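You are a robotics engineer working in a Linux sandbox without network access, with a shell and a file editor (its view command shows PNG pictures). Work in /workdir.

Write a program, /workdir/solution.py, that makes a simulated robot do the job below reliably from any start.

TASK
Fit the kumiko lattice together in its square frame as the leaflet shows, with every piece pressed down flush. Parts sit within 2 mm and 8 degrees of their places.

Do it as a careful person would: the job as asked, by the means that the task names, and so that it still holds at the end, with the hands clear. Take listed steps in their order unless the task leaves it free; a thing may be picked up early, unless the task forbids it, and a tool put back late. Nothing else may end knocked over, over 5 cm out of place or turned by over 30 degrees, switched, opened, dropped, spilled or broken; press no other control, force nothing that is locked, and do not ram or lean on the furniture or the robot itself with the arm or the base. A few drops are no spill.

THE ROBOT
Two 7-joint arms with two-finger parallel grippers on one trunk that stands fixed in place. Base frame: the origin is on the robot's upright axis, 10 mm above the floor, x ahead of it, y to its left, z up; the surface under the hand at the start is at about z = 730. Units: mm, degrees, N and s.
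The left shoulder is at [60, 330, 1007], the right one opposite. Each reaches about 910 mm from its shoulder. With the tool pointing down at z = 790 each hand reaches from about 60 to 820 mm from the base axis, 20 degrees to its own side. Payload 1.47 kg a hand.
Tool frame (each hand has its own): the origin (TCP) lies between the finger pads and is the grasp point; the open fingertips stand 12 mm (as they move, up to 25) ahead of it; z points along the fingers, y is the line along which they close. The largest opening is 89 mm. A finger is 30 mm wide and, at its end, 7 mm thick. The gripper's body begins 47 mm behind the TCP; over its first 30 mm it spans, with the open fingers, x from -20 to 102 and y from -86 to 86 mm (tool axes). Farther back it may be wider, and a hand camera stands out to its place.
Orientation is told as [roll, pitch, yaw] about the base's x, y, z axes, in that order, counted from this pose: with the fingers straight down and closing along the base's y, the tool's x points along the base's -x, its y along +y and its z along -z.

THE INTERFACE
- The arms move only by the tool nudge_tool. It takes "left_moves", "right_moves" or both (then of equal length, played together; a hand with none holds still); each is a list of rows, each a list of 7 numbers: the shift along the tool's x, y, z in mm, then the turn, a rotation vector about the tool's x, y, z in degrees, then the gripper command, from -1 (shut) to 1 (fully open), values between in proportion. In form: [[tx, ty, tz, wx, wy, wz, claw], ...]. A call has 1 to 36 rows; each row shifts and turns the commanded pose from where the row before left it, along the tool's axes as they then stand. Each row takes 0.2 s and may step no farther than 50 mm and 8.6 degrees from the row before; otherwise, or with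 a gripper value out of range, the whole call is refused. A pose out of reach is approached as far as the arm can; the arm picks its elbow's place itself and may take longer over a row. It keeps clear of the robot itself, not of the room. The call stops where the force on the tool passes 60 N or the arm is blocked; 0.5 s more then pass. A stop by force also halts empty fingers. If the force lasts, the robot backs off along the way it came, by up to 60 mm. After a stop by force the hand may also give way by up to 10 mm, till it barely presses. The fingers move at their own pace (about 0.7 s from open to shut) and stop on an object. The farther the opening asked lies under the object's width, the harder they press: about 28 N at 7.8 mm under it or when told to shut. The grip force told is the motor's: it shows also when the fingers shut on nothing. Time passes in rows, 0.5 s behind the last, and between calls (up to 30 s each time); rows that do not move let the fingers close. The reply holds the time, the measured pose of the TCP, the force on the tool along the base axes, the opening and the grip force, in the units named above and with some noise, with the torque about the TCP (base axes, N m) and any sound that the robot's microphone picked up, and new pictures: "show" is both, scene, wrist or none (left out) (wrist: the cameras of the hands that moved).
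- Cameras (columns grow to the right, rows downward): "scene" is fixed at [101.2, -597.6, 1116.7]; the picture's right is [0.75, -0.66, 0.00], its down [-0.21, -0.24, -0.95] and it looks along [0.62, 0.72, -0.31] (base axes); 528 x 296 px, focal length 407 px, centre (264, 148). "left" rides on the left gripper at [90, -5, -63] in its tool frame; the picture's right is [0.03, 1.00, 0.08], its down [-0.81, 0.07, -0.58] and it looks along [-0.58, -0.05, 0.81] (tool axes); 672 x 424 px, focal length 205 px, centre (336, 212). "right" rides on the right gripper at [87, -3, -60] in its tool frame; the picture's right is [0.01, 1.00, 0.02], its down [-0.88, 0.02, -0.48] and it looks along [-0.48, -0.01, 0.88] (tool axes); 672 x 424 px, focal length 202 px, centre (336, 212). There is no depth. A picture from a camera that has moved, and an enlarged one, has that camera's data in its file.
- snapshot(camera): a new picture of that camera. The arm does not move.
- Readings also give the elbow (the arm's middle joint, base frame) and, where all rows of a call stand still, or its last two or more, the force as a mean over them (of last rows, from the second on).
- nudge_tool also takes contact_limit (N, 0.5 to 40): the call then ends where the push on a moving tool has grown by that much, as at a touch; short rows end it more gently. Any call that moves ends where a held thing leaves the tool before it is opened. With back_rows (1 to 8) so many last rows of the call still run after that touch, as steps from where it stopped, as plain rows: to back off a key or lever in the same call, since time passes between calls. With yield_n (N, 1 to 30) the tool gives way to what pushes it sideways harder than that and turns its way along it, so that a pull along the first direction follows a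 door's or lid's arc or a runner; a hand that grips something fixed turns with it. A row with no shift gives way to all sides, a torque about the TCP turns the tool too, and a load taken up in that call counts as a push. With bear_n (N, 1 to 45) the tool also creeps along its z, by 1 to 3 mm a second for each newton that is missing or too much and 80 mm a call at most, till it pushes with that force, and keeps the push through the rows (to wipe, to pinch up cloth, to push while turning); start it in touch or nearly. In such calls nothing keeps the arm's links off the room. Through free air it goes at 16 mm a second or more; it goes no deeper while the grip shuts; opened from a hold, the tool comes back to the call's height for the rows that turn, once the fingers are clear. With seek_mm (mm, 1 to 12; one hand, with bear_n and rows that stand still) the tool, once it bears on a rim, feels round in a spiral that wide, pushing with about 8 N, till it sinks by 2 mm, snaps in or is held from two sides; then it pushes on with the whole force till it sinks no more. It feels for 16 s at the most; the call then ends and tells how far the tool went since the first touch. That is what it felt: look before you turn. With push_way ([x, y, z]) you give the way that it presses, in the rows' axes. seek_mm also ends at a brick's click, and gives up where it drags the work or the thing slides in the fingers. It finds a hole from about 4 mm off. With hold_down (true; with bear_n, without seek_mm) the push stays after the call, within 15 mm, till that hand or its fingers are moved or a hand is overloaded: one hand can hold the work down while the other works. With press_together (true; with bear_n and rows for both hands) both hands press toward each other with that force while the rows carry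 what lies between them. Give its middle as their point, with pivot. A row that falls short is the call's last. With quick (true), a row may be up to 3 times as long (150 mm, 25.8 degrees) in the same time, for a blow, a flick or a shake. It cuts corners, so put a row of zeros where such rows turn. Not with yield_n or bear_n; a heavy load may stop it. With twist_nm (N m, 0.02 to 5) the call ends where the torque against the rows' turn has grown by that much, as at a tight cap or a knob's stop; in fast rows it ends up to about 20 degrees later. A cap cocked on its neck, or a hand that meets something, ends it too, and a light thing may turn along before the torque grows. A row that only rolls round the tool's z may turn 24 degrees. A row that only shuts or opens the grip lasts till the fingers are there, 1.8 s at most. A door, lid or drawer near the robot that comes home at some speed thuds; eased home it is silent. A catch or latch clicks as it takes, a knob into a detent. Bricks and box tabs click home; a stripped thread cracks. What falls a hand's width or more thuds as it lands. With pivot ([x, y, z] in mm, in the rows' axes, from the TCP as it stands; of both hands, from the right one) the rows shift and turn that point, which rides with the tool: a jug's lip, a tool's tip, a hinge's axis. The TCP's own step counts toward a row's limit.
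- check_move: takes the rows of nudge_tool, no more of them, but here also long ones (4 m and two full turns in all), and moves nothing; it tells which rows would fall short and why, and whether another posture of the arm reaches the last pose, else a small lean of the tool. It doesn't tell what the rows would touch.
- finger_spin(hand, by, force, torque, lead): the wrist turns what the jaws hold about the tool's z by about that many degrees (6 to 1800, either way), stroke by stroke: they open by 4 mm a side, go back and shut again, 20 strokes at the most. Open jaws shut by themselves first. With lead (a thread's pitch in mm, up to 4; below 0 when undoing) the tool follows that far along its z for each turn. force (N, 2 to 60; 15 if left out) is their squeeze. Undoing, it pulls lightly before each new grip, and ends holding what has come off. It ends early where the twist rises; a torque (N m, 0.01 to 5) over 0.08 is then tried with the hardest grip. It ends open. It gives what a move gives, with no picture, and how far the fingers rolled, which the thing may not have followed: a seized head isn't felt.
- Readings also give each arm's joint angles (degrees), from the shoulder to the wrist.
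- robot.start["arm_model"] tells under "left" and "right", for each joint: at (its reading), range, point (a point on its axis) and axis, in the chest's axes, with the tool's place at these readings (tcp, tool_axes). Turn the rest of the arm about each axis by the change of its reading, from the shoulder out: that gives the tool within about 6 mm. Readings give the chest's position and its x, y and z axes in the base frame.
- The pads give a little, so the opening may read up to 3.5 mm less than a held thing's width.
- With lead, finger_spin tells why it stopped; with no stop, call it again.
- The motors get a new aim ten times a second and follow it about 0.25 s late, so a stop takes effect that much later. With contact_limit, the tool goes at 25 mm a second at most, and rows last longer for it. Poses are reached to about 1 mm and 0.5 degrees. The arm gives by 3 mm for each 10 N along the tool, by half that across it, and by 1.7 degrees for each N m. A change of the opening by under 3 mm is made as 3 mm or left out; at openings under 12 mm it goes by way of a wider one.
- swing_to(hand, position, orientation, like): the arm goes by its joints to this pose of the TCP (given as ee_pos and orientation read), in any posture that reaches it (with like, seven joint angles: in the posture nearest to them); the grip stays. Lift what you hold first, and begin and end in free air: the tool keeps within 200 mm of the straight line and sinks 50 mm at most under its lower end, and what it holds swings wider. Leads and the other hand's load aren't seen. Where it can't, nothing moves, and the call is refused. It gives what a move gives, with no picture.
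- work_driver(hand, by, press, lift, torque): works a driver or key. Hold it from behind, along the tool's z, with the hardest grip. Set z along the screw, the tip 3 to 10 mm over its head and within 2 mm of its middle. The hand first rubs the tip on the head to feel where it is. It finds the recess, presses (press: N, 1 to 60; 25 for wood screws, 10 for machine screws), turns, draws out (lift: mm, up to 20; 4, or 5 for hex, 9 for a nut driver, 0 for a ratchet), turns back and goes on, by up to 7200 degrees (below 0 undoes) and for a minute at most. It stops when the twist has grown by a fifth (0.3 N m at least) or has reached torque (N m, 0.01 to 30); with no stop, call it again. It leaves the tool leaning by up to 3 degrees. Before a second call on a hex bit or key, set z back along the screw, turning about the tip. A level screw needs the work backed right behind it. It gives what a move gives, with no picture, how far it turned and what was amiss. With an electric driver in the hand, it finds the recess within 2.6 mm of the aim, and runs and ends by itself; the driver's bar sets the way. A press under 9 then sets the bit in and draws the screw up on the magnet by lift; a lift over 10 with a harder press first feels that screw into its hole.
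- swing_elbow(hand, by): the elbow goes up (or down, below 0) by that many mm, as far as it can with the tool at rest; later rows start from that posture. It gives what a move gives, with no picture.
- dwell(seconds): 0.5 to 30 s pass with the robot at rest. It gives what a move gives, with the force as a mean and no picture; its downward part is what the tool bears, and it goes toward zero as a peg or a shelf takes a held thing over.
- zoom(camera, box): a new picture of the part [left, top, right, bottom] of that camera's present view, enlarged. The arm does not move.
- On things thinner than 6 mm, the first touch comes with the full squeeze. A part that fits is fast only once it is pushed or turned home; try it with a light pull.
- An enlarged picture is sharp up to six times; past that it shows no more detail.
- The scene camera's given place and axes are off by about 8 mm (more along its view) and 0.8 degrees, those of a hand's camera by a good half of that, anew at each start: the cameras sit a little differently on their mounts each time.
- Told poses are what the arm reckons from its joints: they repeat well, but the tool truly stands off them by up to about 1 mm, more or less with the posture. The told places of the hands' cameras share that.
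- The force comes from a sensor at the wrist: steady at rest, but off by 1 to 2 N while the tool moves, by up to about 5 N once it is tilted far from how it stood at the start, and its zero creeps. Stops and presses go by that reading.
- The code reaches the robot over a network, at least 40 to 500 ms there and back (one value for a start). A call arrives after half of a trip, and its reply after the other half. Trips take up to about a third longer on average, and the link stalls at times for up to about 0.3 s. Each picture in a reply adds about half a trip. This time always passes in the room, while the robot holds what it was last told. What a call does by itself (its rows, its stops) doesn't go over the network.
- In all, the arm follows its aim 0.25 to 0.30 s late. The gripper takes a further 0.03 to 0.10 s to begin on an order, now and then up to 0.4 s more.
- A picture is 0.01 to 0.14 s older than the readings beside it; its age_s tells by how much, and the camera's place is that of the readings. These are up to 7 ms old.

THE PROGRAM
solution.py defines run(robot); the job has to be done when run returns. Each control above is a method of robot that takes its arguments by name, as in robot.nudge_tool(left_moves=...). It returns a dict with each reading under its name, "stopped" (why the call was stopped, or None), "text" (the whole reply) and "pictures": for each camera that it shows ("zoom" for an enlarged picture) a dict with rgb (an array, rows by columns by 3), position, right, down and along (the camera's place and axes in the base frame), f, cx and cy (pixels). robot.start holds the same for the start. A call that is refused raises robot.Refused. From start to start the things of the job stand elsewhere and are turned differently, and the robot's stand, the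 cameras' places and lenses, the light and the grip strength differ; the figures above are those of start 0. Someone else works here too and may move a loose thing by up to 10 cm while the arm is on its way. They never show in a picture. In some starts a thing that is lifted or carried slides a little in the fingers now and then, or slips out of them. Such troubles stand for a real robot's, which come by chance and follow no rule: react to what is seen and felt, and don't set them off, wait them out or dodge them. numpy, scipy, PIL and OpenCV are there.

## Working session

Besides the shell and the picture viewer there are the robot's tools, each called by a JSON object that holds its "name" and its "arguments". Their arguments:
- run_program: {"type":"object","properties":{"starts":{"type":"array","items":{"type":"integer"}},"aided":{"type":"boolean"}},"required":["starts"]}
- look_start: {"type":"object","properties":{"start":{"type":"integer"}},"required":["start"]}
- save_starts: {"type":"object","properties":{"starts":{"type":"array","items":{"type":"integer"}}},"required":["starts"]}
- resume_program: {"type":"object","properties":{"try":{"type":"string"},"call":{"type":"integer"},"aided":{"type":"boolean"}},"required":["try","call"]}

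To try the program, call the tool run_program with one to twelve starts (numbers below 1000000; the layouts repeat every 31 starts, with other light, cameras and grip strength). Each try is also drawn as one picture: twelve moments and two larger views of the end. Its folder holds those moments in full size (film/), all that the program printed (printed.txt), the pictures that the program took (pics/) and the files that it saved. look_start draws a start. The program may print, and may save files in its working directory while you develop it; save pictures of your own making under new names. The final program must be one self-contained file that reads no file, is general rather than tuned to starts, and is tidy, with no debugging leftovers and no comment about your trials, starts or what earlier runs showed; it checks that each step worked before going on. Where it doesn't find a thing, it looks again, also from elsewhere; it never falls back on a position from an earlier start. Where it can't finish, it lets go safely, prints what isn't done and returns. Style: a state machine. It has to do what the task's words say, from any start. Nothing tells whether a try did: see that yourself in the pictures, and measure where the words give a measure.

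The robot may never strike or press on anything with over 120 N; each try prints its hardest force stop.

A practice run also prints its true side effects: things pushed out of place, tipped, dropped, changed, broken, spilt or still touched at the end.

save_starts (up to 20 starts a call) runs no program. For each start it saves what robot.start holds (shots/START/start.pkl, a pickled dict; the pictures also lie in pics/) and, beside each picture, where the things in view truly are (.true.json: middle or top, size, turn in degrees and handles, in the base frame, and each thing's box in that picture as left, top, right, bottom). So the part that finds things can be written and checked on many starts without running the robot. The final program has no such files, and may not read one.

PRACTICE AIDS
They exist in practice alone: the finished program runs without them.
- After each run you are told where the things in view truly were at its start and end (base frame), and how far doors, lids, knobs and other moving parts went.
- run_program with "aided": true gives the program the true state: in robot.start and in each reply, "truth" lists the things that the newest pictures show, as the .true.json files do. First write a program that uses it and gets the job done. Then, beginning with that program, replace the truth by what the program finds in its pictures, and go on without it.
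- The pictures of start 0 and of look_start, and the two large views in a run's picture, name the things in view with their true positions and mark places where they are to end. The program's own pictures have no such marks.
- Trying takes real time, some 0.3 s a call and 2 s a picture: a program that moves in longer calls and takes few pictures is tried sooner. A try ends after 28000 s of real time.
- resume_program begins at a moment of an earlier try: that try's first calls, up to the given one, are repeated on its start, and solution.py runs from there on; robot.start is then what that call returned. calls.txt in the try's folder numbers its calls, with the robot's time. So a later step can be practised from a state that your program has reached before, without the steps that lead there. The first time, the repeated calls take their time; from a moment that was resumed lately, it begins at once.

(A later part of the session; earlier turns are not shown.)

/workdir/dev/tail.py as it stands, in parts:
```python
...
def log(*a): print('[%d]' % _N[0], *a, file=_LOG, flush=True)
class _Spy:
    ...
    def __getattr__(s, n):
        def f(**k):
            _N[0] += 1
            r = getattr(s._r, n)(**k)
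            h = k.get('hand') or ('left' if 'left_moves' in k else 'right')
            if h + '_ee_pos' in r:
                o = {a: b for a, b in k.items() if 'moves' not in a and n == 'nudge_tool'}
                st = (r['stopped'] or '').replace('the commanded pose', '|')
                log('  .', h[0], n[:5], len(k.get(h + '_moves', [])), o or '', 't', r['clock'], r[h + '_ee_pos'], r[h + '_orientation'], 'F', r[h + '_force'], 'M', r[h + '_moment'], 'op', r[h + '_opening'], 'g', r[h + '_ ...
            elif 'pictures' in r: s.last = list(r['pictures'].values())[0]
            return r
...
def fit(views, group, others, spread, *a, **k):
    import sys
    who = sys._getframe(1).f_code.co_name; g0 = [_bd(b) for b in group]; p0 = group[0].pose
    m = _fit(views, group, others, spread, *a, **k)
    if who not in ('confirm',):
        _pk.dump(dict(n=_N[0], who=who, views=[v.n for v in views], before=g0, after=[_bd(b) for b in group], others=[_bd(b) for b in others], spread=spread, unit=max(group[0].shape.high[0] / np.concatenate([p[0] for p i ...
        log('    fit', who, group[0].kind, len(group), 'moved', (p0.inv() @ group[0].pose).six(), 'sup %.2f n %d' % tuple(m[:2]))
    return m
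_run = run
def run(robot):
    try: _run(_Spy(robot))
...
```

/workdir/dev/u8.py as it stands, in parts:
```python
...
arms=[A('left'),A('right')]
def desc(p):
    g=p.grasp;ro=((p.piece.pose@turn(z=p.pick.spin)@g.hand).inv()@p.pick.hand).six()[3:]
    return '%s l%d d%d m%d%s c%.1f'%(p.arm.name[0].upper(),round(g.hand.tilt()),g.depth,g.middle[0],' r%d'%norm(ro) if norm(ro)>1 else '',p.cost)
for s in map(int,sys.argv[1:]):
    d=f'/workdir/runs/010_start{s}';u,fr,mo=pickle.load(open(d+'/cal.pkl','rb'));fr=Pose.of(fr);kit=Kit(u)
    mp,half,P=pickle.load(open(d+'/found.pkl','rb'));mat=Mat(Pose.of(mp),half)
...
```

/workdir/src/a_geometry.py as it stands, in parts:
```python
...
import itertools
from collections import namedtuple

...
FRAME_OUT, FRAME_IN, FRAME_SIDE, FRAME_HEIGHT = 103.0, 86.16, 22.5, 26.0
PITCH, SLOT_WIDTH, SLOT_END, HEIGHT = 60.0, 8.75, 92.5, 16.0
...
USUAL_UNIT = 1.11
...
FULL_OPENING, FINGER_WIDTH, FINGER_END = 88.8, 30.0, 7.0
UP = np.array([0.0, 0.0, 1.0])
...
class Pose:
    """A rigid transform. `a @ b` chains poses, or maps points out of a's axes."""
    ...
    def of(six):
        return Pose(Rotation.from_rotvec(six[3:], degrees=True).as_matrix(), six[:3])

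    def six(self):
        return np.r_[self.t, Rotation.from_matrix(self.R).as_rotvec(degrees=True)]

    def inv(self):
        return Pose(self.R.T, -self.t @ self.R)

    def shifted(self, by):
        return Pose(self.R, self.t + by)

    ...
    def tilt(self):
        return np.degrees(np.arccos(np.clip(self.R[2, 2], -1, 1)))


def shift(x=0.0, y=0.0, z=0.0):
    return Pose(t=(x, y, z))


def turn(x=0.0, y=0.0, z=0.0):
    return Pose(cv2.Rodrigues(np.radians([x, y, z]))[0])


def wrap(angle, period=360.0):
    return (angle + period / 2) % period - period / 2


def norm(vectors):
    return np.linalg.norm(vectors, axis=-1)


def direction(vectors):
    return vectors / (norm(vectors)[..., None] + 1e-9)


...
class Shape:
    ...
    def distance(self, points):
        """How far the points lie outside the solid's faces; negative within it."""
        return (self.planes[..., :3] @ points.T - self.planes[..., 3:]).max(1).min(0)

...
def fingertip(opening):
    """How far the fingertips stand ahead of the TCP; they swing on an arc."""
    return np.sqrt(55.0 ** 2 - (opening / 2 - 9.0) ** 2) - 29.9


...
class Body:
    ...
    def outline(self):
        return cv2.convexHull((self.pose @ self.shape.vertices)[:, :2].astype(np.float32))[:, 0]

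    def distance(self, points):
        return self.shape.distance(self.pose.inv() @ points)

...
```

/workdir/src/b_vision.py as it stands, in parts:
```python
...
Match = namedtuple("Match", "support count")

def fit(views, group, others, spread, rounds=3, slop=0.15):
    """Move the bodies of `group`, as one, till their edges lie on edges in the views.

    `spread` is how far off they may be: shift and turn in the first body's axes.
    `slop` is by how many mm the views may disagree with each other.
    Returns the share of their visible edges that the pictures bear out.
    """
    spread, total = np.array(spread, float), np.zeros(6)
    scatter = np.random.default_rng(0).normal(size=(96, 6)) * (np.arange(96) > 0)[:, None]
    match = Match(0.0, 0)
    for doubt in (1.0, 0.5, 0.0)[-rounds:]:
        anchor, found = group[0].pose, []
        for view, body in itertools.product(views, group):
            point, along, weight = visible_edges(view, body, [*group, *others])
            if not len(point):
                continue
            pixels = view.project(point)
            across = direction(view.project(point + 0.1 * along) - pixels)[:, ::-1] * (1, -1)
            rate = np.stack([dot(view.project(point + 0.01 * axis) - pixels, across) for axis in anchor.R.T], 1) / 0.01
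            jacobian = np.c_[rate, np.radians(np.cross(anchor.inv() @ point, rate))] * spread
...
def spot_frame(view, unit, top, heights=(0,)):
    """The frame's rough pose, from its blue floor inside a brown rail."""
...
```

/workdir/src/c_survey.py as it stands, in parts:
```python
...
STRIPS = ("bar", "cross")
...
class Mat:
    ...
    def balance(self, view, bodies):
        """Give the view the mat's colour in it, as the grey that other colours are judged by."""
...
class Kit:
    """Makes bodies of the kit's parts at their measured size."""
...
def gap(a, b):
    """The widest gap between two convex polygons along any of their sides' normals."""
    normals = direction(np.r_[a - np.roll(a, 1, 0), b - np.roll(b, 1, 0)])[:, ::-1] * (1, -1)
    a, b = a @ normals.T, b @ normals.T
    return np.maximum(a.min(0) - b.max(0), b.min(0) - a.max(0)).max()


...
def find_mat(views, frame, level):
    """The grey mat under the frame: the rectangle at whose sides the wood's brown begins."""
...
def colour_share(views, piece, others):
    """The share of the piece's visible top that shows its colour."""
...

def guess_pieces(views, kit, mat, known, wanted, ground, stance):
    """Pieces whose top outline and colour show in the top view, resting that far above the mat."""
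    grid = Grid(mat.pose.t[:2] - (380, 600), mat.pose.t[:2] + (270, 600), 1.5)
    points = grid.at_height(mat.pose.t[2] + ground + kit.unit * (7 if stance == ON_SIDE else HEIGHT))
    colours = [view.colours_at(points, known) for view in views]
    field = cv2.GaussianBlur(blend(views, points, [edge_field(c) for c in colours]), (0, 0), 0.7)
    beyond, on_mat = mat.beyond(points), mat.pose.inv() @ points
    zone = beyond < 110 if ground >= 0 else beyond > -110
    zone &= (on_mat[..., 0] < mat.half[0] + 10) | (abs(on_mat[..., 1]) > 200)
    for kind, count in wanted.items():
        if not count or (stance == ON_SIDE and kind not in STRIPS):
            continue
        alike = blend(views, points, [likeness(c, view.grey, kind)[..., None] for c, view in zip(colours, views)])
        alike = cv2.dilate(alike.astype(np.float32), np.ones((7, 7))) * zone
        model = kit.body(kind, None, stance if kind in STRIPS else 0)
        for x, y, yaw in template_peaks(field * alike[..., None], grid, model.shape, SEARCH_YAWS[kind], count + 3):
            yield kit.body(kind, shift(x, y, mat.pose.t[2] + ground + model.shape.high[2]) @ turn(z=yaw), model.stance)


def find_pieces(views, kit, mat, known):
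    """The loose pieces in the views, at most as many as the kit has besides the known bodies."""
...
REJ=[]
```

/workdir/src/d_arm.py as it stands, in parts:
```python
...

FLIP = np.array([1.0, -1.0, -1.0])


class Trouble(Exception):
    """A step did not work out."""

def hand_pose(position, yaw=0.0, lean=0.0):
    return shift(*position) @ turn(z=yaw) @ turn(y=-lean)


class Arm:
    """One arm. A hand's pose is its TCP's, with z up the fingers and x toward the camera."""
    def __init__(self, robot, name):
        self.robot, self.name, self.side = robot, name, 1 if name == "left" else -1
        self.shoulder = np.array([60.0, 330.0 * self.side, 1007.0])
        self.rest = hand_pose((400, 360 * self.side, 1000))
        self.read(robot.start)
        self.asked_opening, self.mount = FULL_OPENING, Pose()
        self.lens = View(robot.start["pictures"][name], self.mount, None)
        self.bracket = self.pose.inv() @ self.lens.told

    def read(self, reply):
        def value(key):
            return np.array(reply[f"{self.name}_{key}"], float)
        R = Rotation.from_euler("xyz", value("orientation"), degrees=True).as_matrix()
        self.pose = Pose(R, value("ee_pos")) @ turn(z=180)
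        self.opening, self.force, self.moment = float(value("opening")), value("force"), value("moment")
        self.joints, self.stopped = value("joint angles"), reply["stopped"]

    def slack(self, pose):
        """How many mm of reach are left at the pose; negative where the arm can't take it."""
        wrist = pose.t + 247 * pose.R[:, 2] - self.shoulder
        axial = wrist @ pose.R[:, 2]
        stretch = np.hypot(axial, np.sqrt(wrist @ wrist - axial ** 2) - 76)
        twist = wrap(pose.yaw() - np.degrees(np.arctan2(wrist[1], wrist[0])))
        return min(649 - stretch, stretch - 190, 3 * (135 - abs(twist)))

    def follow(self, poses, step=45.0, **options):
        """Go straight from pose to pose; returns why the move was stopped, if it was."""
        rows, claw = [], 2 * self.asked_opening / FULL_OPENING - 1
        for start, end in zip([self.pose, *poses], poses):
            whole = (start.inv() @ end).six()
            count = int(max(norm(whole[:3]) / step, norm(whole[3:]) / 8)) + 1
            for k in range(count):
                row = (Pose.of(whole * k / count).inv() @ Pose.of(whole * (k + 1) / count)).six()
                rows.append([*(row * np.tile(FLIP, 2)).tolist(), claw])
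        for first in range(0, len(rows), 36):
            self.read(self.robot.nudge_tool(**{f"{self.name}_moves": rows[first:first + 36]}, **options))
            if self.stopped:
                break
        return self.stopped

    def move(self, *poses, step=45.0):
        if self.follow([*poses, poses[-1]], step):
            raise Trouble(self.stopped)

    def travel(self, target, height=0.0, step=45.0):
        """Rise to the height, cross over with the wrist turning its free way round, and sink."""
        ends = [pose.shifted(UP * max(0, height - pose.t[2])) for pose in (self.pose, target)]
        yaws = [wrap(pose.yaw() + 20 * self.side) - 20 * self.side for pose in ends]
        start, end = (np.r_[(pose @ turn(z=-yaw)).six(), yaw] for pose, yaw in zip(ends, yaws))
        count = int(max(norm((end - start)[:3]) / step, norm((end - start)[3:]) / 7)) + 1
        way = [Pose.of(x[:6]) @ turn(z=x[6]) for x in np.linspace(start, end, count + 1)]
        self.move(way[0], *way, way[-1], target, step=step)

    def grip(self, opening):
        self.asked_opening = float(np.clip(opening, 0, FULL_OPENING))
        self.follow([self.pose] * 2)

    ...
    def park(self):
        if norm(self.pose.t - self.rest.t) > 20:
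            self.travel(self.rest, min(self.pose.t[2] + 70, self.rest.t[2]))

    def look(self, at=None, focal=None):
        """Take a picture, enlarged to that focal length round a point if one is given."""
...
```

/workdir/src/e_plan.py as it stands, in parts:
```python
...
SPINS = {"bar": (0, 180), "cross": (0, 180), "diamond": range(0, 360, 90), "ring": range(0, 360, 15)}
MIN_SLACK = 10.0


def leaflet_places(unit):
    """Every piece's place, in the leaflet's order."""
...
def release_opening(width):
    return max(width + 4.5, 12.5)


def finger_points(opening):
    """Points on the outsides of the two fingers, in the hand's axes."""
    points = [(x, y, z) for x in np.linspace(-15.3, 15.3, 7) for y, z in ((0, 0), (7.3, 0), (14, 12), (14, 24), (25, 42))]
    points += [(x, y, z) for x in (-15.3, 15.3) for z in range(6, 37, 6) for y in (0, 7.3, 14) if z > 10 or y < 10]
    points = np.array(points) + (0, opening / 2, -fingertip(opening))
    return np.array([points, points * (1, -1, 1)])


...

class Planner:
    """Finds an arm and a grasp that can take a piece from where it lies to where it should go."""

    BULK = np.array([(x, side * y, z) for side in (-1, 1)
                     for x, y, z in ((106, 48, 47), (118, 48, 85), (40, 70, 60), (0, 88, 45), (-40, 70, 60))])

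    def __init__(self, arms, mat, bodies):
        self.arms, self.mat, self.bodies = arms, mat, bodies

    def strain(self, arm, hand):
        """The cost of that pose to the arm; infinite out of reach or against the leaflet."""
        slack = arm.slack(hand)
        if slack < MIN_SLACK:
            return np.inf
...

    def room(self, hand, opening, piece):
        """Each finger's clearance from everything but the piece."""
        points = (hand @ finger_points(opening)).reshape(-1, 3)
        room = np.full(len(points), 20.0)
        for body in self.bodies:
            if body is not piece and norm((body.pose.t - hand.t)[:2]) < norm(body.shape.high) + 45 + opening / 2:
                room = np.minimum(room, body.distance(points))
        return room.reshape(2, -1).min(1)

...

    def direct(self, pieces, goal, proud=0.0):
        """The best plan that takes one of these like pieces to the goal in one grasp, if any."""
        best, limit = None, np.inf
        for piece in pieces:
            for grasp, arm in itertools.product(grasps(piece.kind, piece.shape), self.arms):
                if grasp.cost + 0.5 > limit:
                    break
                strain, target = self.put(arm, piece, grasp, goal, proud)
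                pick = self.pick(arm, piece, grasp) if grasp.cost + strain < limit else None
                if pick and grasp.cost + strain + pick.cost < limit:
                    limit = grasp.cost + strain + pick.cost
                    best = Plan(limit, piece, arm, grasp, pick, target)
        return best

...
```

```bash
cd /workdir && python - <<'E'
import re
p='src/d_arm.py';s=open(p).read()
s=s.replace('''FLIP = np.array([1.0, -1.0, -1.0])
''','''FLIP = np.array([1.0, -1.0, -1.0])
# The outermost points of the gripper's body and camera, in the hand's axes.
BULK = np.array([(x, side * y, z) for side in (-1, 1)
                 for x, y, z in ((106, 48, 47), (118, 48, 85), (40, 70, 60), (0, 88, 45), (-40, 70, 60))])
''')
s=s.replace('''        self.asked_opening, self.mount = FULL_OPENING, Pose()
''','''        self.asked_opening, self.mount = FULL_OPENING, Pose()
        self.obstacles, self.load = [], np.zeros((0, 3))
''')
a=s.index('    def slack(');b=s.index('    def follow(')
s=s[:a]+'''    def slack(self, pose):
        """How many mm of reach are left at the pose."""
        wrist = pose.t + 247 * pose.R[:, 2] - self.shoulder
        axial = wrist @ pose.R[:, 2]
        return 649 - np.hypot(axial, np.sqrt(wrist @ wrist - axial ** 2) - 76)

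    def clearance(self, pose):
        """How far the gripper and its load keep from the obstacles at the pose."""
        return min((body.distance(pose @ np.r_[BULK, self.load]).min() for body in self.obstacles), default=np.inf)

    def strain(self, pose):
        """What the pose costs the arm; infinite where the arm can't take it."""
        wrist, slack = pose.t + 247 * pose.R[:, 2] - self.shoulder, self.slack(pose)
        twist = wrap(pose.yaw() - np.degrees(np.arctan2(wrist[1], wrist[0])))
        margin = min(slack, 459 - slack, 3 * (135 - abs(twist)))
        return 12 / margin if margin > 10 and self.clearance(pose) > 4 else np.inf

    def drawn_in(self, pose, margin=6.0):
        """The pose, drawn toward the shoulder till it is in reach and clear of the obstacles."""
        for _ in range(60):
            if min(self.slack(pose), self.clearance(pose)) > margin:
                break
            pose = pose.shifted(5 * direction((self.shoulder - pose.t) * (1, 1, 0)))
        return pose

'''+s[b:]
s=s.replace('''        way = [Pose.of(x[:6]) @ turn(z=x[6]) for x in np.linspace(start, end, count + 1)]
        self.move(way[0], *way, way[-1], target, step=step)
''','''        way = [self.drawn_in(Pose.of(x[:6]) @ turn(z=x[6])) for x in np.linspace(start, end, count + 1)[1:-1]]
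        self.move(ends[0], ends[0], *way, ends[1], ends[1], target, step=step)

    def settle(self, target, points, tolerance):
        """Correct the pose till the points (hand's axes) stand, seen from above, where the target puts them."""
        for gain in (1.0, 0.8, 0.7, 0.6, 0.6, 0.5):
            miss = target @ points - self.pose @ points
            if norm(miss * (1, 1, 0.3)).max() < tolerance:
                break
            self.move(self.pose @ Pose.of(gain * (self.pose.inv() @ target).six()), step=4.0)

    def touch(self, target, force=2.5, step=2.0):
        """Go to the target, feeling ahead; returns whether something was met."""
        return bool(self.follow([target], step, contact_limit=force))
''')
open(p,'w').write(s)
p='src/e_plan.py';s=open(p).read()
a=s.index('    BULK = ');b=s.index('    def room(')
s=s[:a]+'''    def __init__(self, arms, mat, bodies):
        self.arms, self.mat, self.bodies = arms, mat, bodies

    def strain(self, arm, hand):
        return arm.strain(hand) if (hand @ BULK)[:, 2].min() > self.mat.pose.t[2] + 40 else np.inf

'''+s[b:]
s=s.replace('MIN_SLACK = 10.0\n','')
open(p,'w').write(s)
E
cat > src/f_job.py <<'E'


# ----------------------------------------------------------------- the job

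USUAL_TOP = 775.0
# Hand poses (offset from the frame's top, yaw, lean) from which the left camera is calibrated; the right mirrors them.
CALIBRATION_POSES = [((-75, 0, 55), 0, 25), ((-40, 60, 90), -85, 0), ((-80, 0, 100), 55, 10), ((-60, 20, 100), -25, 45)]
SURVEY_SPOTS = [(-90, 110), (90, 110), (90, 320), (-90, 320)]


class Job:
    """The state machine: each state is a method that returns the next state."""

    def __init__(self, robot):
        self.robot = robot
        self.arms = [Arm(robot, "left"), Arm(robot, "right")]
        self.kit, self.todo = Kit(USUAL_UNIT), leaflet_places(USUAL_UNIT)
        self.frame = self.mat = self.place = self.plan = self.held = None
        self.seated, self.loose = [], []
        self.tries = Counter()

    def run(self):
        state = self.unfold
        while state:
            try:
                log('STATE', state.__name__, self.place and self.place.name)
                state = state()
            except Trouble as trouble:
                print('trouble', trouble, self.place and self.place.name)
                return

    # -- helpers

    def count(self, what, limit):
        self.tries[what] += 1
        if self.tries[what] > limit:
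            raise Trouble(f"gave up {what}")
        return self.tries[what]

    def bodies(self):
        return [self.frame, *self.seated, *self.loose]

    def around(self, piece, reach=60.0):
        return [body for body in self.bodies() if body is not piece and gap(body.outline(), piece.outline()) < reach]

    def planner(self, *arms):
        return Planner(arms or self.arms, self.mat, self.bodies())

    def bring(self, arm, target):
        """Bring an empty hand to the target, over everything, with the other hand out of the way."""
        for other in self.arms:
            if other is not arm:
                other.park()
        arm.travel(target, max(body.top() for body in self.bodies()) + 45 if self.frame else 0)

    def goal(self):
        """Where the piece in hand is to end, the way round that is nearest to how it hangs."""
        goals = [self.frame.pose @ self.place.pose @ turn(z=spin) for spin in SPINS[self.place.kind]]
        return min(goals, key=lambda goal: abs(wrap(goal.yaw() - self.plan.target.yaw())))

    def height(self):
        """How far the piece in hand stands above its goal."""
        return (self.goal().inv() @ self.plan.arm.pose @ self.held).t[2]

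    # -- states

    def unfold(self):
        for arm in self.arms:
            arm.unfold()
        return self.calibrate

    def calibrate(self):
        sightings = []

        def sight(arm, pose):
            self.bring(arm, arm.drawn_in(pose, 20))
            view = arm.look()
            frame = self.kit.body("frame", spot_frame(view, self.kit.unit, USUAL_TOP, range(-40, 41, 10)))
            fit([view], [frame], [], (4, 4, 8, 0.7, 0.7, 2))
            seen = view.pose.inv() @ frame.pose
            sightings.append((self.arms.index(arm), view.told, Pose(seen.R, seen.t / self.kit.unit)))
            return frame.pose.t

        top = np.r_[sight(self.arms[0], hand_pose((580, 80, 1000), 0, 25))[:2], USUAL_TOP]
        for arm in self.arms:
            for offset, yaw, lean in CALIBRATION_POSES:
                sight(arm, hand_pose(top + np.multiply(offset, (1, arm.side, 1)), yaw * arm.side, lean))
        unit, pose, mounts, misses = calibrate(sightings)
        log('cal', unit * 206, pose.six(), misses)
        for arm, mount in zip(self.arms, mounts):
            arm.mount = mount
        self.kit, self.todo = Kit(unit), leaflet_places(unit)
        self.frame = self.kit.body("frame", pose)
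        return self.survey

    def survey(self):
        views, centre = [], self.frame.pose.t
        for arm in reversed(self.arms):
            for x, y in SURVEY_SPOTS:
                self.bring(arm, arm.drawn_in(hand_pose(centre + (x - 60, y * arm.side, 220), 0, 20), 20))
                views.append(arm.look(centre + (x, y * arm.side, -10), 340))
        known = [self.frame, *self.seated]
        if not self.mat:
            self.mat = find_mat(views, self.frame, centre[2] - (FRAME_HEIGHT - HEIGHT / 2) * self.kit.unit)
            for arm in self.arms:
                arm.obstacles = [self.mat.leaflet]
        self.loose = find_pieces([self.mat.balance(view, known) for view in views], self.kit, self.mat, known)
        log('found', len(self.loose), [(p.kind[0], p.stance, round(p.info, 2)) for p in self.loose[-3:]], [(p.kind[0], p.stance, round(p.info, 2)) for p in REJ[:2]])
        return self.choose

    def choose(self):
        if not self.todo:
            return self.finish
        for place in (place for place in self.todo if place.step == self.todo[0].step):
            pieces = [piece for piece in self.loose if (piece.kind, piece.stance) == (place.kind, place.stance)]
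            self.place, self.plan = place, self.planner().direct(pieces, self.frame.pose @ place.pose, place.proud)
            if self.plan:
                self.tries.clear()
                return self.approach
        raise Trouble("no plan")

    def approach(self):
        """Hover over the piece and see exactly how it and its neighbours lie."""
        self.count("approaching", 5)
        arm, piece, pick = self.plan.arm, self.plan.piece, self.plan.pick
        log('plan', desc(self.plan))
        arm.asked_opening = pick.opening
        self.bring(arm, pick.hand.shifted(UP * (self.plan.grasp.depth + 18)))
        view = self.mat.balance(arm.look(piece.pose.t, 205 if piece.kind == "bar" else 320), [self.frame])
        for body in [*(body for body in self.around(piece, 22) if body in self.loose), piece]:
            match = refit([view], body, self.around(body), self.mat)
        share = colour_share([view], piece, self.around(piece))
        log('share', share)
        if match.support * share ** 0.7 < 0.25:
            return self.survey
        self.plan = self.planner(arm).direct([piece], self.frame.pose @ self.place.pose, self.place.proud)
        if not self.plan:
            return self.choose
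        change = (pick.hand.inv() @ self.plan.pick.hand).six()
        return self.grasp if norm(change[:3]) < 15 and norm(change[3:]) < 17 else self.approach

    def grasp(self):
        arm, piece, grasp, pick = self.plan.arm, self.plan.piece, self.plan.grasp, self.plan.pick
        arm.asked_opening = pick.opening
        arm.move(pick.hand.shifted(UP * (grasp.depth + 14)))
        arm.settle(pick.hand.shifted(UP * (grasp.depth + 3)), finger_points(pick.opening)[:, 0], 0.6)
        if arm.touch(pick.hand, 3.0) and arm.pose.t[2] > pick.hand.t[2] + 2:
            return self.approach
        arm.grip(0)
        if abs(arm.opening - grasp.width) > 2:
            arm.grip(pick.opening)
            return self.approach
        seen = arm.pose.inv() @ piece.pose @ turn(z=pick.spin)
        self.held = grasp.hand.inv()
        self.held = self.held.shifted((seen @ grasp.middle - self.held @ grasp.middle) * (1, 0, 1))
        arm.load = self.held @ piece.shape.vertices
        return self.carry

    def carry(self):
        arm, piece = self.plan.arm, self.plan.piece
        target = (self.goal() @ self.held.inv()).shifted(UP * (HEIGHT * self.kit.unit + 6))
        arm.move(arm.pose.shifted(UP * 8), step=4.0)
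        arm.travel(target, target.t[2] + 8, 30.0)
        return self.line_up

    def line_up(self):
        """See the lattice and the piece in hand in the same pictures."""
        self.count("lining up", 6)
        arm, piece = self.plan.arm, self.plan.piece
        piece.pose = arm.pose @ self.held
        views = [arm.look(), arm.look(piece.pose.t + arm.pose.R[:, 0] * (45 if piece.kind == "bar" else 8), 420)]
        lattice = [self.frame, *self.seated]
        fit(views, lattice, [piece], (1.5, 1.5, 1, 0.2, 0.2, 0.7))
        fit(views, [piece], lattice, (1.5, 0.5, 1, 0.5, 1.5, 0.4), axes=arm.pose @ shift(z=-18))
        self.held = arm.pose.inv() @ piece.pose
        log('held vs plan', (self.plan.grasp.hand @ self.held).six(), 'off', (self.goal().inv() @ piece.pose).six())
        return self.let_in

    def let_in(self):
        """Lower the piece by touch; where it lands on an edge, feel round for the way in."""
        arm, piece, goal = self.plan.arm, self.plan.piece, self.goal()
        rim = HEIGHT * self.kit.unit

        def hand(height):
            return goal @ shift(z=height) @ self.held.inv()

        arm.settle(hand(min(rim + 2, self.height())), arm.load, 0.25)
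        for radius in (1.2, 1.6, 2.0, 2.4):
            arm.touch(hand(self.place.proud - 0.5 * (not self.place.proud)), step=1.5)
            before = self.height()
            log('RES sank to %.1f' % before, (goal.inv() @ arm.pose @ self.held).six())
            if before < self.place.proud + 1.5:
                return self.release
            arm.move(*[goal @ pose @ self.held.inv() for pose in feeling_round(piece.shape, before - 1.2, radius)])
            log('RES wiggle %.1f sank %.1f' % (radius, before - self.height()))
            if self.height() > before - 0.6:
                arm.move(arm.pose.shifted(UP * 2.2))
        return self.line_up

    def release(self):
        arm, piece = self.plan.arm, self.plan.piece
        if piece.kind == "bar":
            arm.settle(self.goal() @ shift(z=self.height() + 0.7) @ self.held.inv(), arm.load, 0.25)
        arm.grip(release_opening(self.plan.grasp.width))
        arm.load, piece.pose = np.zeros((0, 3)), self.goal()
        arm.move(arm.pose.shifted(UP * (self.plan.grasp.depth + 8)), step=5.0)
        return self.press

    def press(self):
        arm, piece = self.plan.arm, self.plan.piece
        opening = 0 if piece.kind in STRIPS else self.plan.grasp.width - 13
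        arm.grip(opening)
        for spot in ((-35, 35) if piece.kind == "bar" else (0,)):
            target = self.planner().pressing(arm, piece.pose @ (spot, 0, piece.shape.high[2]), opening)
            arm.travel(target.shifted(UP * (self.place.proud + 6)), arm.pose.t[2])
            arm.touch(target.shifted(-UP * 3))
            first = arm.pose.t[2] - target.t[2]
            arm.move(arm.pose.shifted(-UP * 4), step=2.0)
            log('RES press %.1f %.1f' % (first, arm.pose.t[2] - target.t[2]), arm.force)
            arm.move(target.shifted(UP * 20))
        return self.inspect

    def inspect(self):
        arm, piece = self.plan.arm, self.plan.piece
        view = arm.look(piece.pose.t, 205 if piece.kind == "bar" else 320)
        lattice = [self.frame, *self.seated]
        fit([view], lattice, [piece], (1.5, 1.5, 1, 0.2, 0.2, 0.7))
        piece.pose = self.goal()
        swing = np.degrees(1.5 / piece.shape.high[0])
        match = fit([view], [piece], lattice, (0.5, 0.5, 2, 1, swing, swing / 2))
        log('RES inspect', (self.goal().inv() @ piece.pose).six(), match)
        piece.pose = self.goal()
        self.loose.remove(piece)
        self.seated.append(piece)
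        self.todo.remove(self.place)
        return self.choose

    def finish(self):
        for arm in self.arms:
            arm.park()
        print("done")


def run(robot):
    Job(robot).run()
E
python - <<'E'
p='/workdir/src/a_geometry.py';s=open(p).read()
s=s.replace('from collections import namedtuple','from collections import Counter, namedtuple');open(p,'w').write(s)
p='/workdir/src/b_vision.py';s=open(p).read()
s=s.replace('def fit(views, group, others, spread, rounds=3, slop=0.15):','def fit(views, group, others, spread, rounds=3, slop=0.15, axes=None):')
s=s.replace("shift and turn in the first body's axes.","shift and turn in `axes`, or else in the first body's.")
s=s.replace('''    match = Match(0.0, 0)
    for doubt''','''    match, pivot = Match(0.0, 0), group[0].pose.inv() @ (axes or group[0].pose)
    for doubt''').replace("anchor, found = group[0].pose, []","anchor, found = group[0].pose @ pivot, []")
open(p,'w').write(s)
p='/workdir/src/c_survey.py';s=open(p).read()
s=s.replace('''def guess_pieces(''','''def refit(views, piece, others, mat):
    """Fit a surveyed piece in close views."""
    beyond = mat.beyond(piece.pose @ piece.shape.vertices)
    level = piece.pose.tilt() < 1 and (beyond.min() > 0 or beyond.mean() < -8)
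    swing = np.degrees(2.5 / piece.shape.high[0])
    return fit(views, [piece], others, (3, 3, 0.7, 0.3, 0.1 * swing, swing) if level else (3, 3, 1.5, 3, swing, swing))


def guess_pieces(''');open(p,'w').write(s)
p='/workdir/src/e_plan.py';s=open(p).read()
s=s.replace('''class Planner:''','''def feeling_round(shape, height, radius):
    """Poses that rub a piece round in a widening spiral at that height, turning it to and fro a little."""
    share = np.linspace(0, 1, 32)
    reach, angle = radius * np.interp(share, (0, 0.1, 0.85, 1), (0, 0.5, 1, 0)), 2 * np.pi * 3.5 * share
    yaws = np.degrees(0.45 * reach / shape.high[0]) * np.sin(1.6 * angle)
    return [shift(r * np.cos(a), r * np.sin(a), height) @ turn(z=yaw) for r, a, yaw in zip(reach, angle, yaws)]


class Planner:''')
s=s.replace('''    def direct(self''','''    def pressing(self, arm, point, opening):
        """The most upright pose, turned as the hand now is, that sets its fingertips on the point."""
        for lean in range(0, 61, 6):
            hand = hand_pose(point, arm.pose.yaw(), lean) @ shift(FINGER_WIDTH / 2 * (lean > 0), 0, fingertip(opening))
            if self.strain(arm, hand) < np.inf:
                return hand
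        raise Trouble("a piece is out of reach for pressing")

    def direct(self''');open(p,'w').write(s)
p='/workdir/dev/tail.py';s=open(p).read()
s=s.replace("_run = run\n",'''def desc(p):
    g=p.grasp;ro=((p.piece.pose@turn(z=p.pick.spin)@g.hand).inv()@p.pick.hand).six()[3:]
    return '%s l%d d%d m%d%s c%.1f op %.1f at %s'%(p.arm.name[0].upper(),round(g.hand.tilt()),g.depth,g.middle[0],' r%d'%norm(ro) if norm(ro)>1 else '',p.cost,p.pick.opening,p.piece.pose.six().round(1))
_run = run
''')
s=s.replace("st.split('|')[0],","st.split('|')[0].replace('the force on the tool changed by as much as was asked','TOUCH').replace('stopped in row','S'),")
s=s.replace("spread=spread,","spread=spread, axes=k.get('axes') and k['axes'].six(),")
open(p,'w').write(s)
E
cat > build.sh <<'E'
#!/bin/sh
cd /workdir; cat src/[a-y]_*.py dev/tail.py "$@" > solution.py; python -m py_compile solution.py && wc -l solution.py
E
chmod +x build.sh; ./build.sh
```

```text
1211 solution.py
```

{"name": "run_program", "arguments": {"starts": [126,128,130]}}

```text
start 126: the program ran to its end; ended at 665 s after 488 calls; force stops 0; side effects: none; picture: runs/012_start126/film.png
truly, at the start (base frame, mm): lattice frame middle [606.0, -27.0, 760.0], turned -93.0 degrees; long bar middle [657.0, 126.0, 755.0], turned 3.0 degrees; long bar middle [611.0, 165.0, 755.0], turned -1.0 degrees; long bar middle [607.0, 201.0, 755.0], turned 7.0 degrees; long bar middle [623.0, 241.0, 755.0], turned 0.0 degrees; cross piece middle [654.0, -167.0, 755.0], turned -166.0 degrees; cross piece middle [662.0, -207.0, 755.0], turned -9.0 degrees; cross piece middle [746.0, -233.0, 755.0], turned -128.0 degrees; cross piece middle [730.0, -312.0, 755.0], turned -113.0 degrees;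 cross piece middle [558.0, -165.0, 755.0], turned -151.0 degrees; cross piece middle [564.0, -201.0, 755.0], turned 0.0 degrees; cross piece middle [542.0, -249.0, 755.0], turned -132.0 degrees; cross piece middle [551.0, -293.0, 755.0], turned -128.0 degrees; green diamond middle [467.0, 252.0, 755.0], turned 58.0 degrees; green diamond middle [571.0, 295.0, 755.0], turned -144.0 degrees; green diamond middle [681.0, 289.0, 755.0], turned 122.0 degrees
truly, at the end (base frame, mm): lattice frame middle [606.0, -27.0, 760.0], turned -93.0 degrees; long bar middle [638.0, -28.0, 765.0], turned 87.0 degrees; long bar middle [575.0, -25.0, 765.0], turned -93.0 degrees; long bar middle [608.0, 5.0, 765.0], turned -3.0 degrees; long bar middle [605.0, -58.0, 765.0], turned -3.0 degrees; cross piece middle [654.0, -167.0, 755.0], turned -166.0 degrees; cross piece middle [804.0, -62.0, 741.0], turned 94.0 degrees; cross piece middle [746.0, -233.0, 755.0], turned -128.0 degrees; cross piece middle [730.0, -312.0, 755.0], turned -113.0 degrees; cross piece middle [558.0, -165.0, 755.0], turned -151.0 degrees; cross piece middle [564.0, -201.0, 755.0], turned 0.0 degrees; cross piece middle [542.0, -249.0, 755.0], turned -132.0 degrees; cross piece middle [551.0, -293.0, 755.0], turned -128.0 degrees; green diamond middle [467.0, 252.0, 755.0], turned 58.0 degrees; green diamond middle [571.0, 295.0, 755.0], turned -144.0 degrees; green diamond middle [681.0, 289.0, 755.0], turned 122.0 degrees
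trouble stopped in row 2 (right hand): the held thing left the tool; the commanded pose is now the measured one far left lower cross piece

start 128: the program crashed; ended at 626 s after 265 calls; force stops 0; side effects: km cross is still touched; picture: runs/012_start128/film.png
truly, at the start (base frame, mm): lattice frame middle [624.0, -79.0, 768.0], turned -88.0 degrees; long bar middle [612.0, 98.0, 762.0], turned -8.0 degrees; long bar middle [641.0, 133.0, 762.0], turned -7.0 degrees; long bar middle [644.0, 181.0, 762.0], turned 173.0 degrees; long bar middle [625.0, 223.0, 762.0], turned -12.0 degrees; cross piece middle [682.0, -246.0, 762.0], turned 147.0 degrees; cross piece middle [692.0, -286.0, 762.0], turned -14.0 degrees; cross piece middle [728.0, -385.0, 762.0], turned 69.0 degrees; cross piece middle [671.0, -350.0, 762.0], turned -124.0 degrees; cross piece middle [556.0, -230.0, 762.0], turned -16.0 degrees; cross piece middle [545.0, -256.0, 762.0], turned -16.0 degrees; cross piece middle [575.0, -308.0, 762.0], turned -163.0 degrees; cross piece middle [556.0, -340.0, 762.0], turned -9.0 degrees; green diamond middle [455.0, 218.0, 760.0], turned -106.0 degrees; green diamond middle [577.0, 291.0, 762.0], turned 44.0 degrees; green diamond middle [675.0, 279.0, 762.0], turned -91.0 degrees
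truly, at the end (base frame, mm): lattice frame middle [625.0, -79.0, 768.0], turned -88.0 degrees; long bar middle [658.0, -78.0, 773.0], turned 92.0 degrees; long bar middle [591.0, -80.0, 773.0], turned -88.0 degrees; long bar middle [625.0, -112.0, 773.0], turned -178.0 degrees; long bar middle [624.0, -45.0, 773.0], turned 2.0 degrees; cross piece middle [683.0, -246.0, 762.0], turned 147.0 degrees; cross piece middle [692.0, -286.0, 762.0], turned -14.0 degrees; cross piece middle [729.0, -385.0, 762.0], turned 69.0 degrees; cross piece middle [624.0, -77.0, 1145.0], turned -133.0 degrees; cross piece middle [556.0, -230.0, 762.0], turned -16.0 degrees; cross piece middle [545.0, -255.0, 762.0], turned -16.0 degrees; cross piece middle [575.0, -308.0, 762.0], turned -163.0 degrees; cross piece middle [557.0, -340.0, 762.0], turned -9.0 degrees; green diamond middle [454.0, 218.0, 760.0], turned -106.0 degrees; green diamond middle [577.0, 291.0, 762.0], turned 44.0 degrees; green diamond middle [676.0, 279.0, 762.0], turned -91.0 degrees
Traceback (most recent call last):
  File "solution.py", line 1210, in run
    try: _run(_Spy(robot))
         ~~~~^^^^^^^^^^^^^
  File "solution.py", line 1166, in run
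    Job(robot).run()
    ~~~~~~~~~~~~~~^^
  File "solution.py", line 948, in run
    state = state()
  File "solution.py", line 1094, in line_up
    fit(views, lattice, [piece], (1.5, 1.5, 1, 0.2, 0.2, 0.7))
    ~~~^^^^^^^^^^^^^^^^^^^^^^^^^^^^^^^^^^^^^^^^^^^^^^^^^^^^^^^
  File "solution.py", line 1202, in fit
    _pk.dump(dict(n=_N[0], who=who, views=[v.n for v in views], before=g0, after=[_bd(b) for b in group], others=[_bd(b) for b in others], spread=spread, axes=k.get('axes') and k['axes'].six(), unit=max(group[0].shape.high[0] / np.concatenate([p[0] for p in PRISMS[group[0].kind]])[:, 0].max(), 0)), _FF); _FF.flush()
                                                                                  ~~~^^^
  File "solution.py", line 1196, in _bd
    def _bd(b): return (b.kind, b.stance, b.pose.six())
                                          ~~~~~~~~~~^^
  File "solution.py", line 52, in six
    return np.r_[self.t, Rotation.from_matrix(self.R).as_rotvec(degrees=True)]
                         ~~~~~~~~~~~~~~~~~~~~^^^^^^^^
  File "scipy/spatial/transform/_rotation.pyx", line 1143, in scipy.spatial.transform._rotation.Rotation.from_matrix
ValueError: Non-positive determinant (left-handed or null coordinate frame) in rotation matrix 0: [[-2.59e+31  2.67e+31  3.97e+34]
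 [-3.00e+31  3.10e+31  4.61e+34]
 [-2.00e+34  2.07e+34  3.07e+37]].

start 130: the program did not end by itself; ended at 573 s after 240 calls; force stops 0; side effects: km bar is still touched; picture: runs/012_start130/film.png
truly, at the start (base frame, mm): lattice frame middle [661.0, -1.0, 771.0], turned -91.0 degrees; long bar middle [686.0, 144.0, 765.0], turned -1.0 degrees; long bar middle [605.0, 197.0, 765.0], turned 6.0 degrees; long bar middle [680.0, 216.0, 765.0], turned -175.0 degrees; long bar middle [702.0, 262.0, 765.0], turned -173.0 degrees; cross piece middle [734.0, -167.0, 765.0], turned -19.0 degrees; cross piece middle [732.0, -213.0, 765.0], turned 13.0 degrees; cross piece middle [739.0, -260.0, 765.0], turned -145.0 degrees; cross piece middle [764.0, -315.0, 765.0], turned 17.0 degrees; cross piece middle [638.0, -150.0, 765.0], turned 170.0 degrees; cross piece middle [630.0, -198.0, 765.0], turned 177.0 degrees; cross piece middle [630.0, -252.0, 765.0], turned 169.0 degrees; cross piece middle [611.0, -293.0, 765.0], turned 162.0 degrees; green diamond middle [506.0, 30.0, 763.0], turned 83.0 degrees; green diamond middle [612.0, 319.0, 765.0], turned 146.0 degrees; green diamond middle [745.0, 307.0, 765.0], turned -174.0 degrees
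truly, at the end (base frame, mm): lattice frame middle [661.0, -1.0, 771.0], turned -91.0 degrees; long bar middle [626.0, -1.0, 777.0], turned -91.0 degrees; long bar middle [697.0, -2.0, 777.0], turned -91.0 degrees; long bar middle [662.0, 34.0, 777.0], turned 179.0 degrees; long bar middle [-132.0, -319.0, 784.0], turned -169.0 degrees; cross piece middle [734.0, -167.0, 765.0], turned -19.0 degrees; cross piece middle [732.0, -213.0, 765.0], turned 13.0 degrees; cross piece middle [739.0, -261.0, 765.0], turned -145.0 degrees; cross piece middle [764.0, -316.0, 765.0], turned 17.0 degrees; cross piece middle [638.0, -150.0, 765.0], turned 170.0 degrees; cross piece middle [630.0, -198.0, 765.0], turned 177.0 degrees; cross piece middle [630.0, -252.0, 765.0], turned 169.0 degrees; cross piece middle [611.0, -293.0, 765.0], turned 162.0 degrees; green diamond middle [506.0, 30.0, 763.0], turned 83.0 degrees; green diamond middle [612.0, 319.0, 765.0], turned 146.0 degrees; red ring middle [711.0, -392.0, 764.0], turned -168.0 degrees
```

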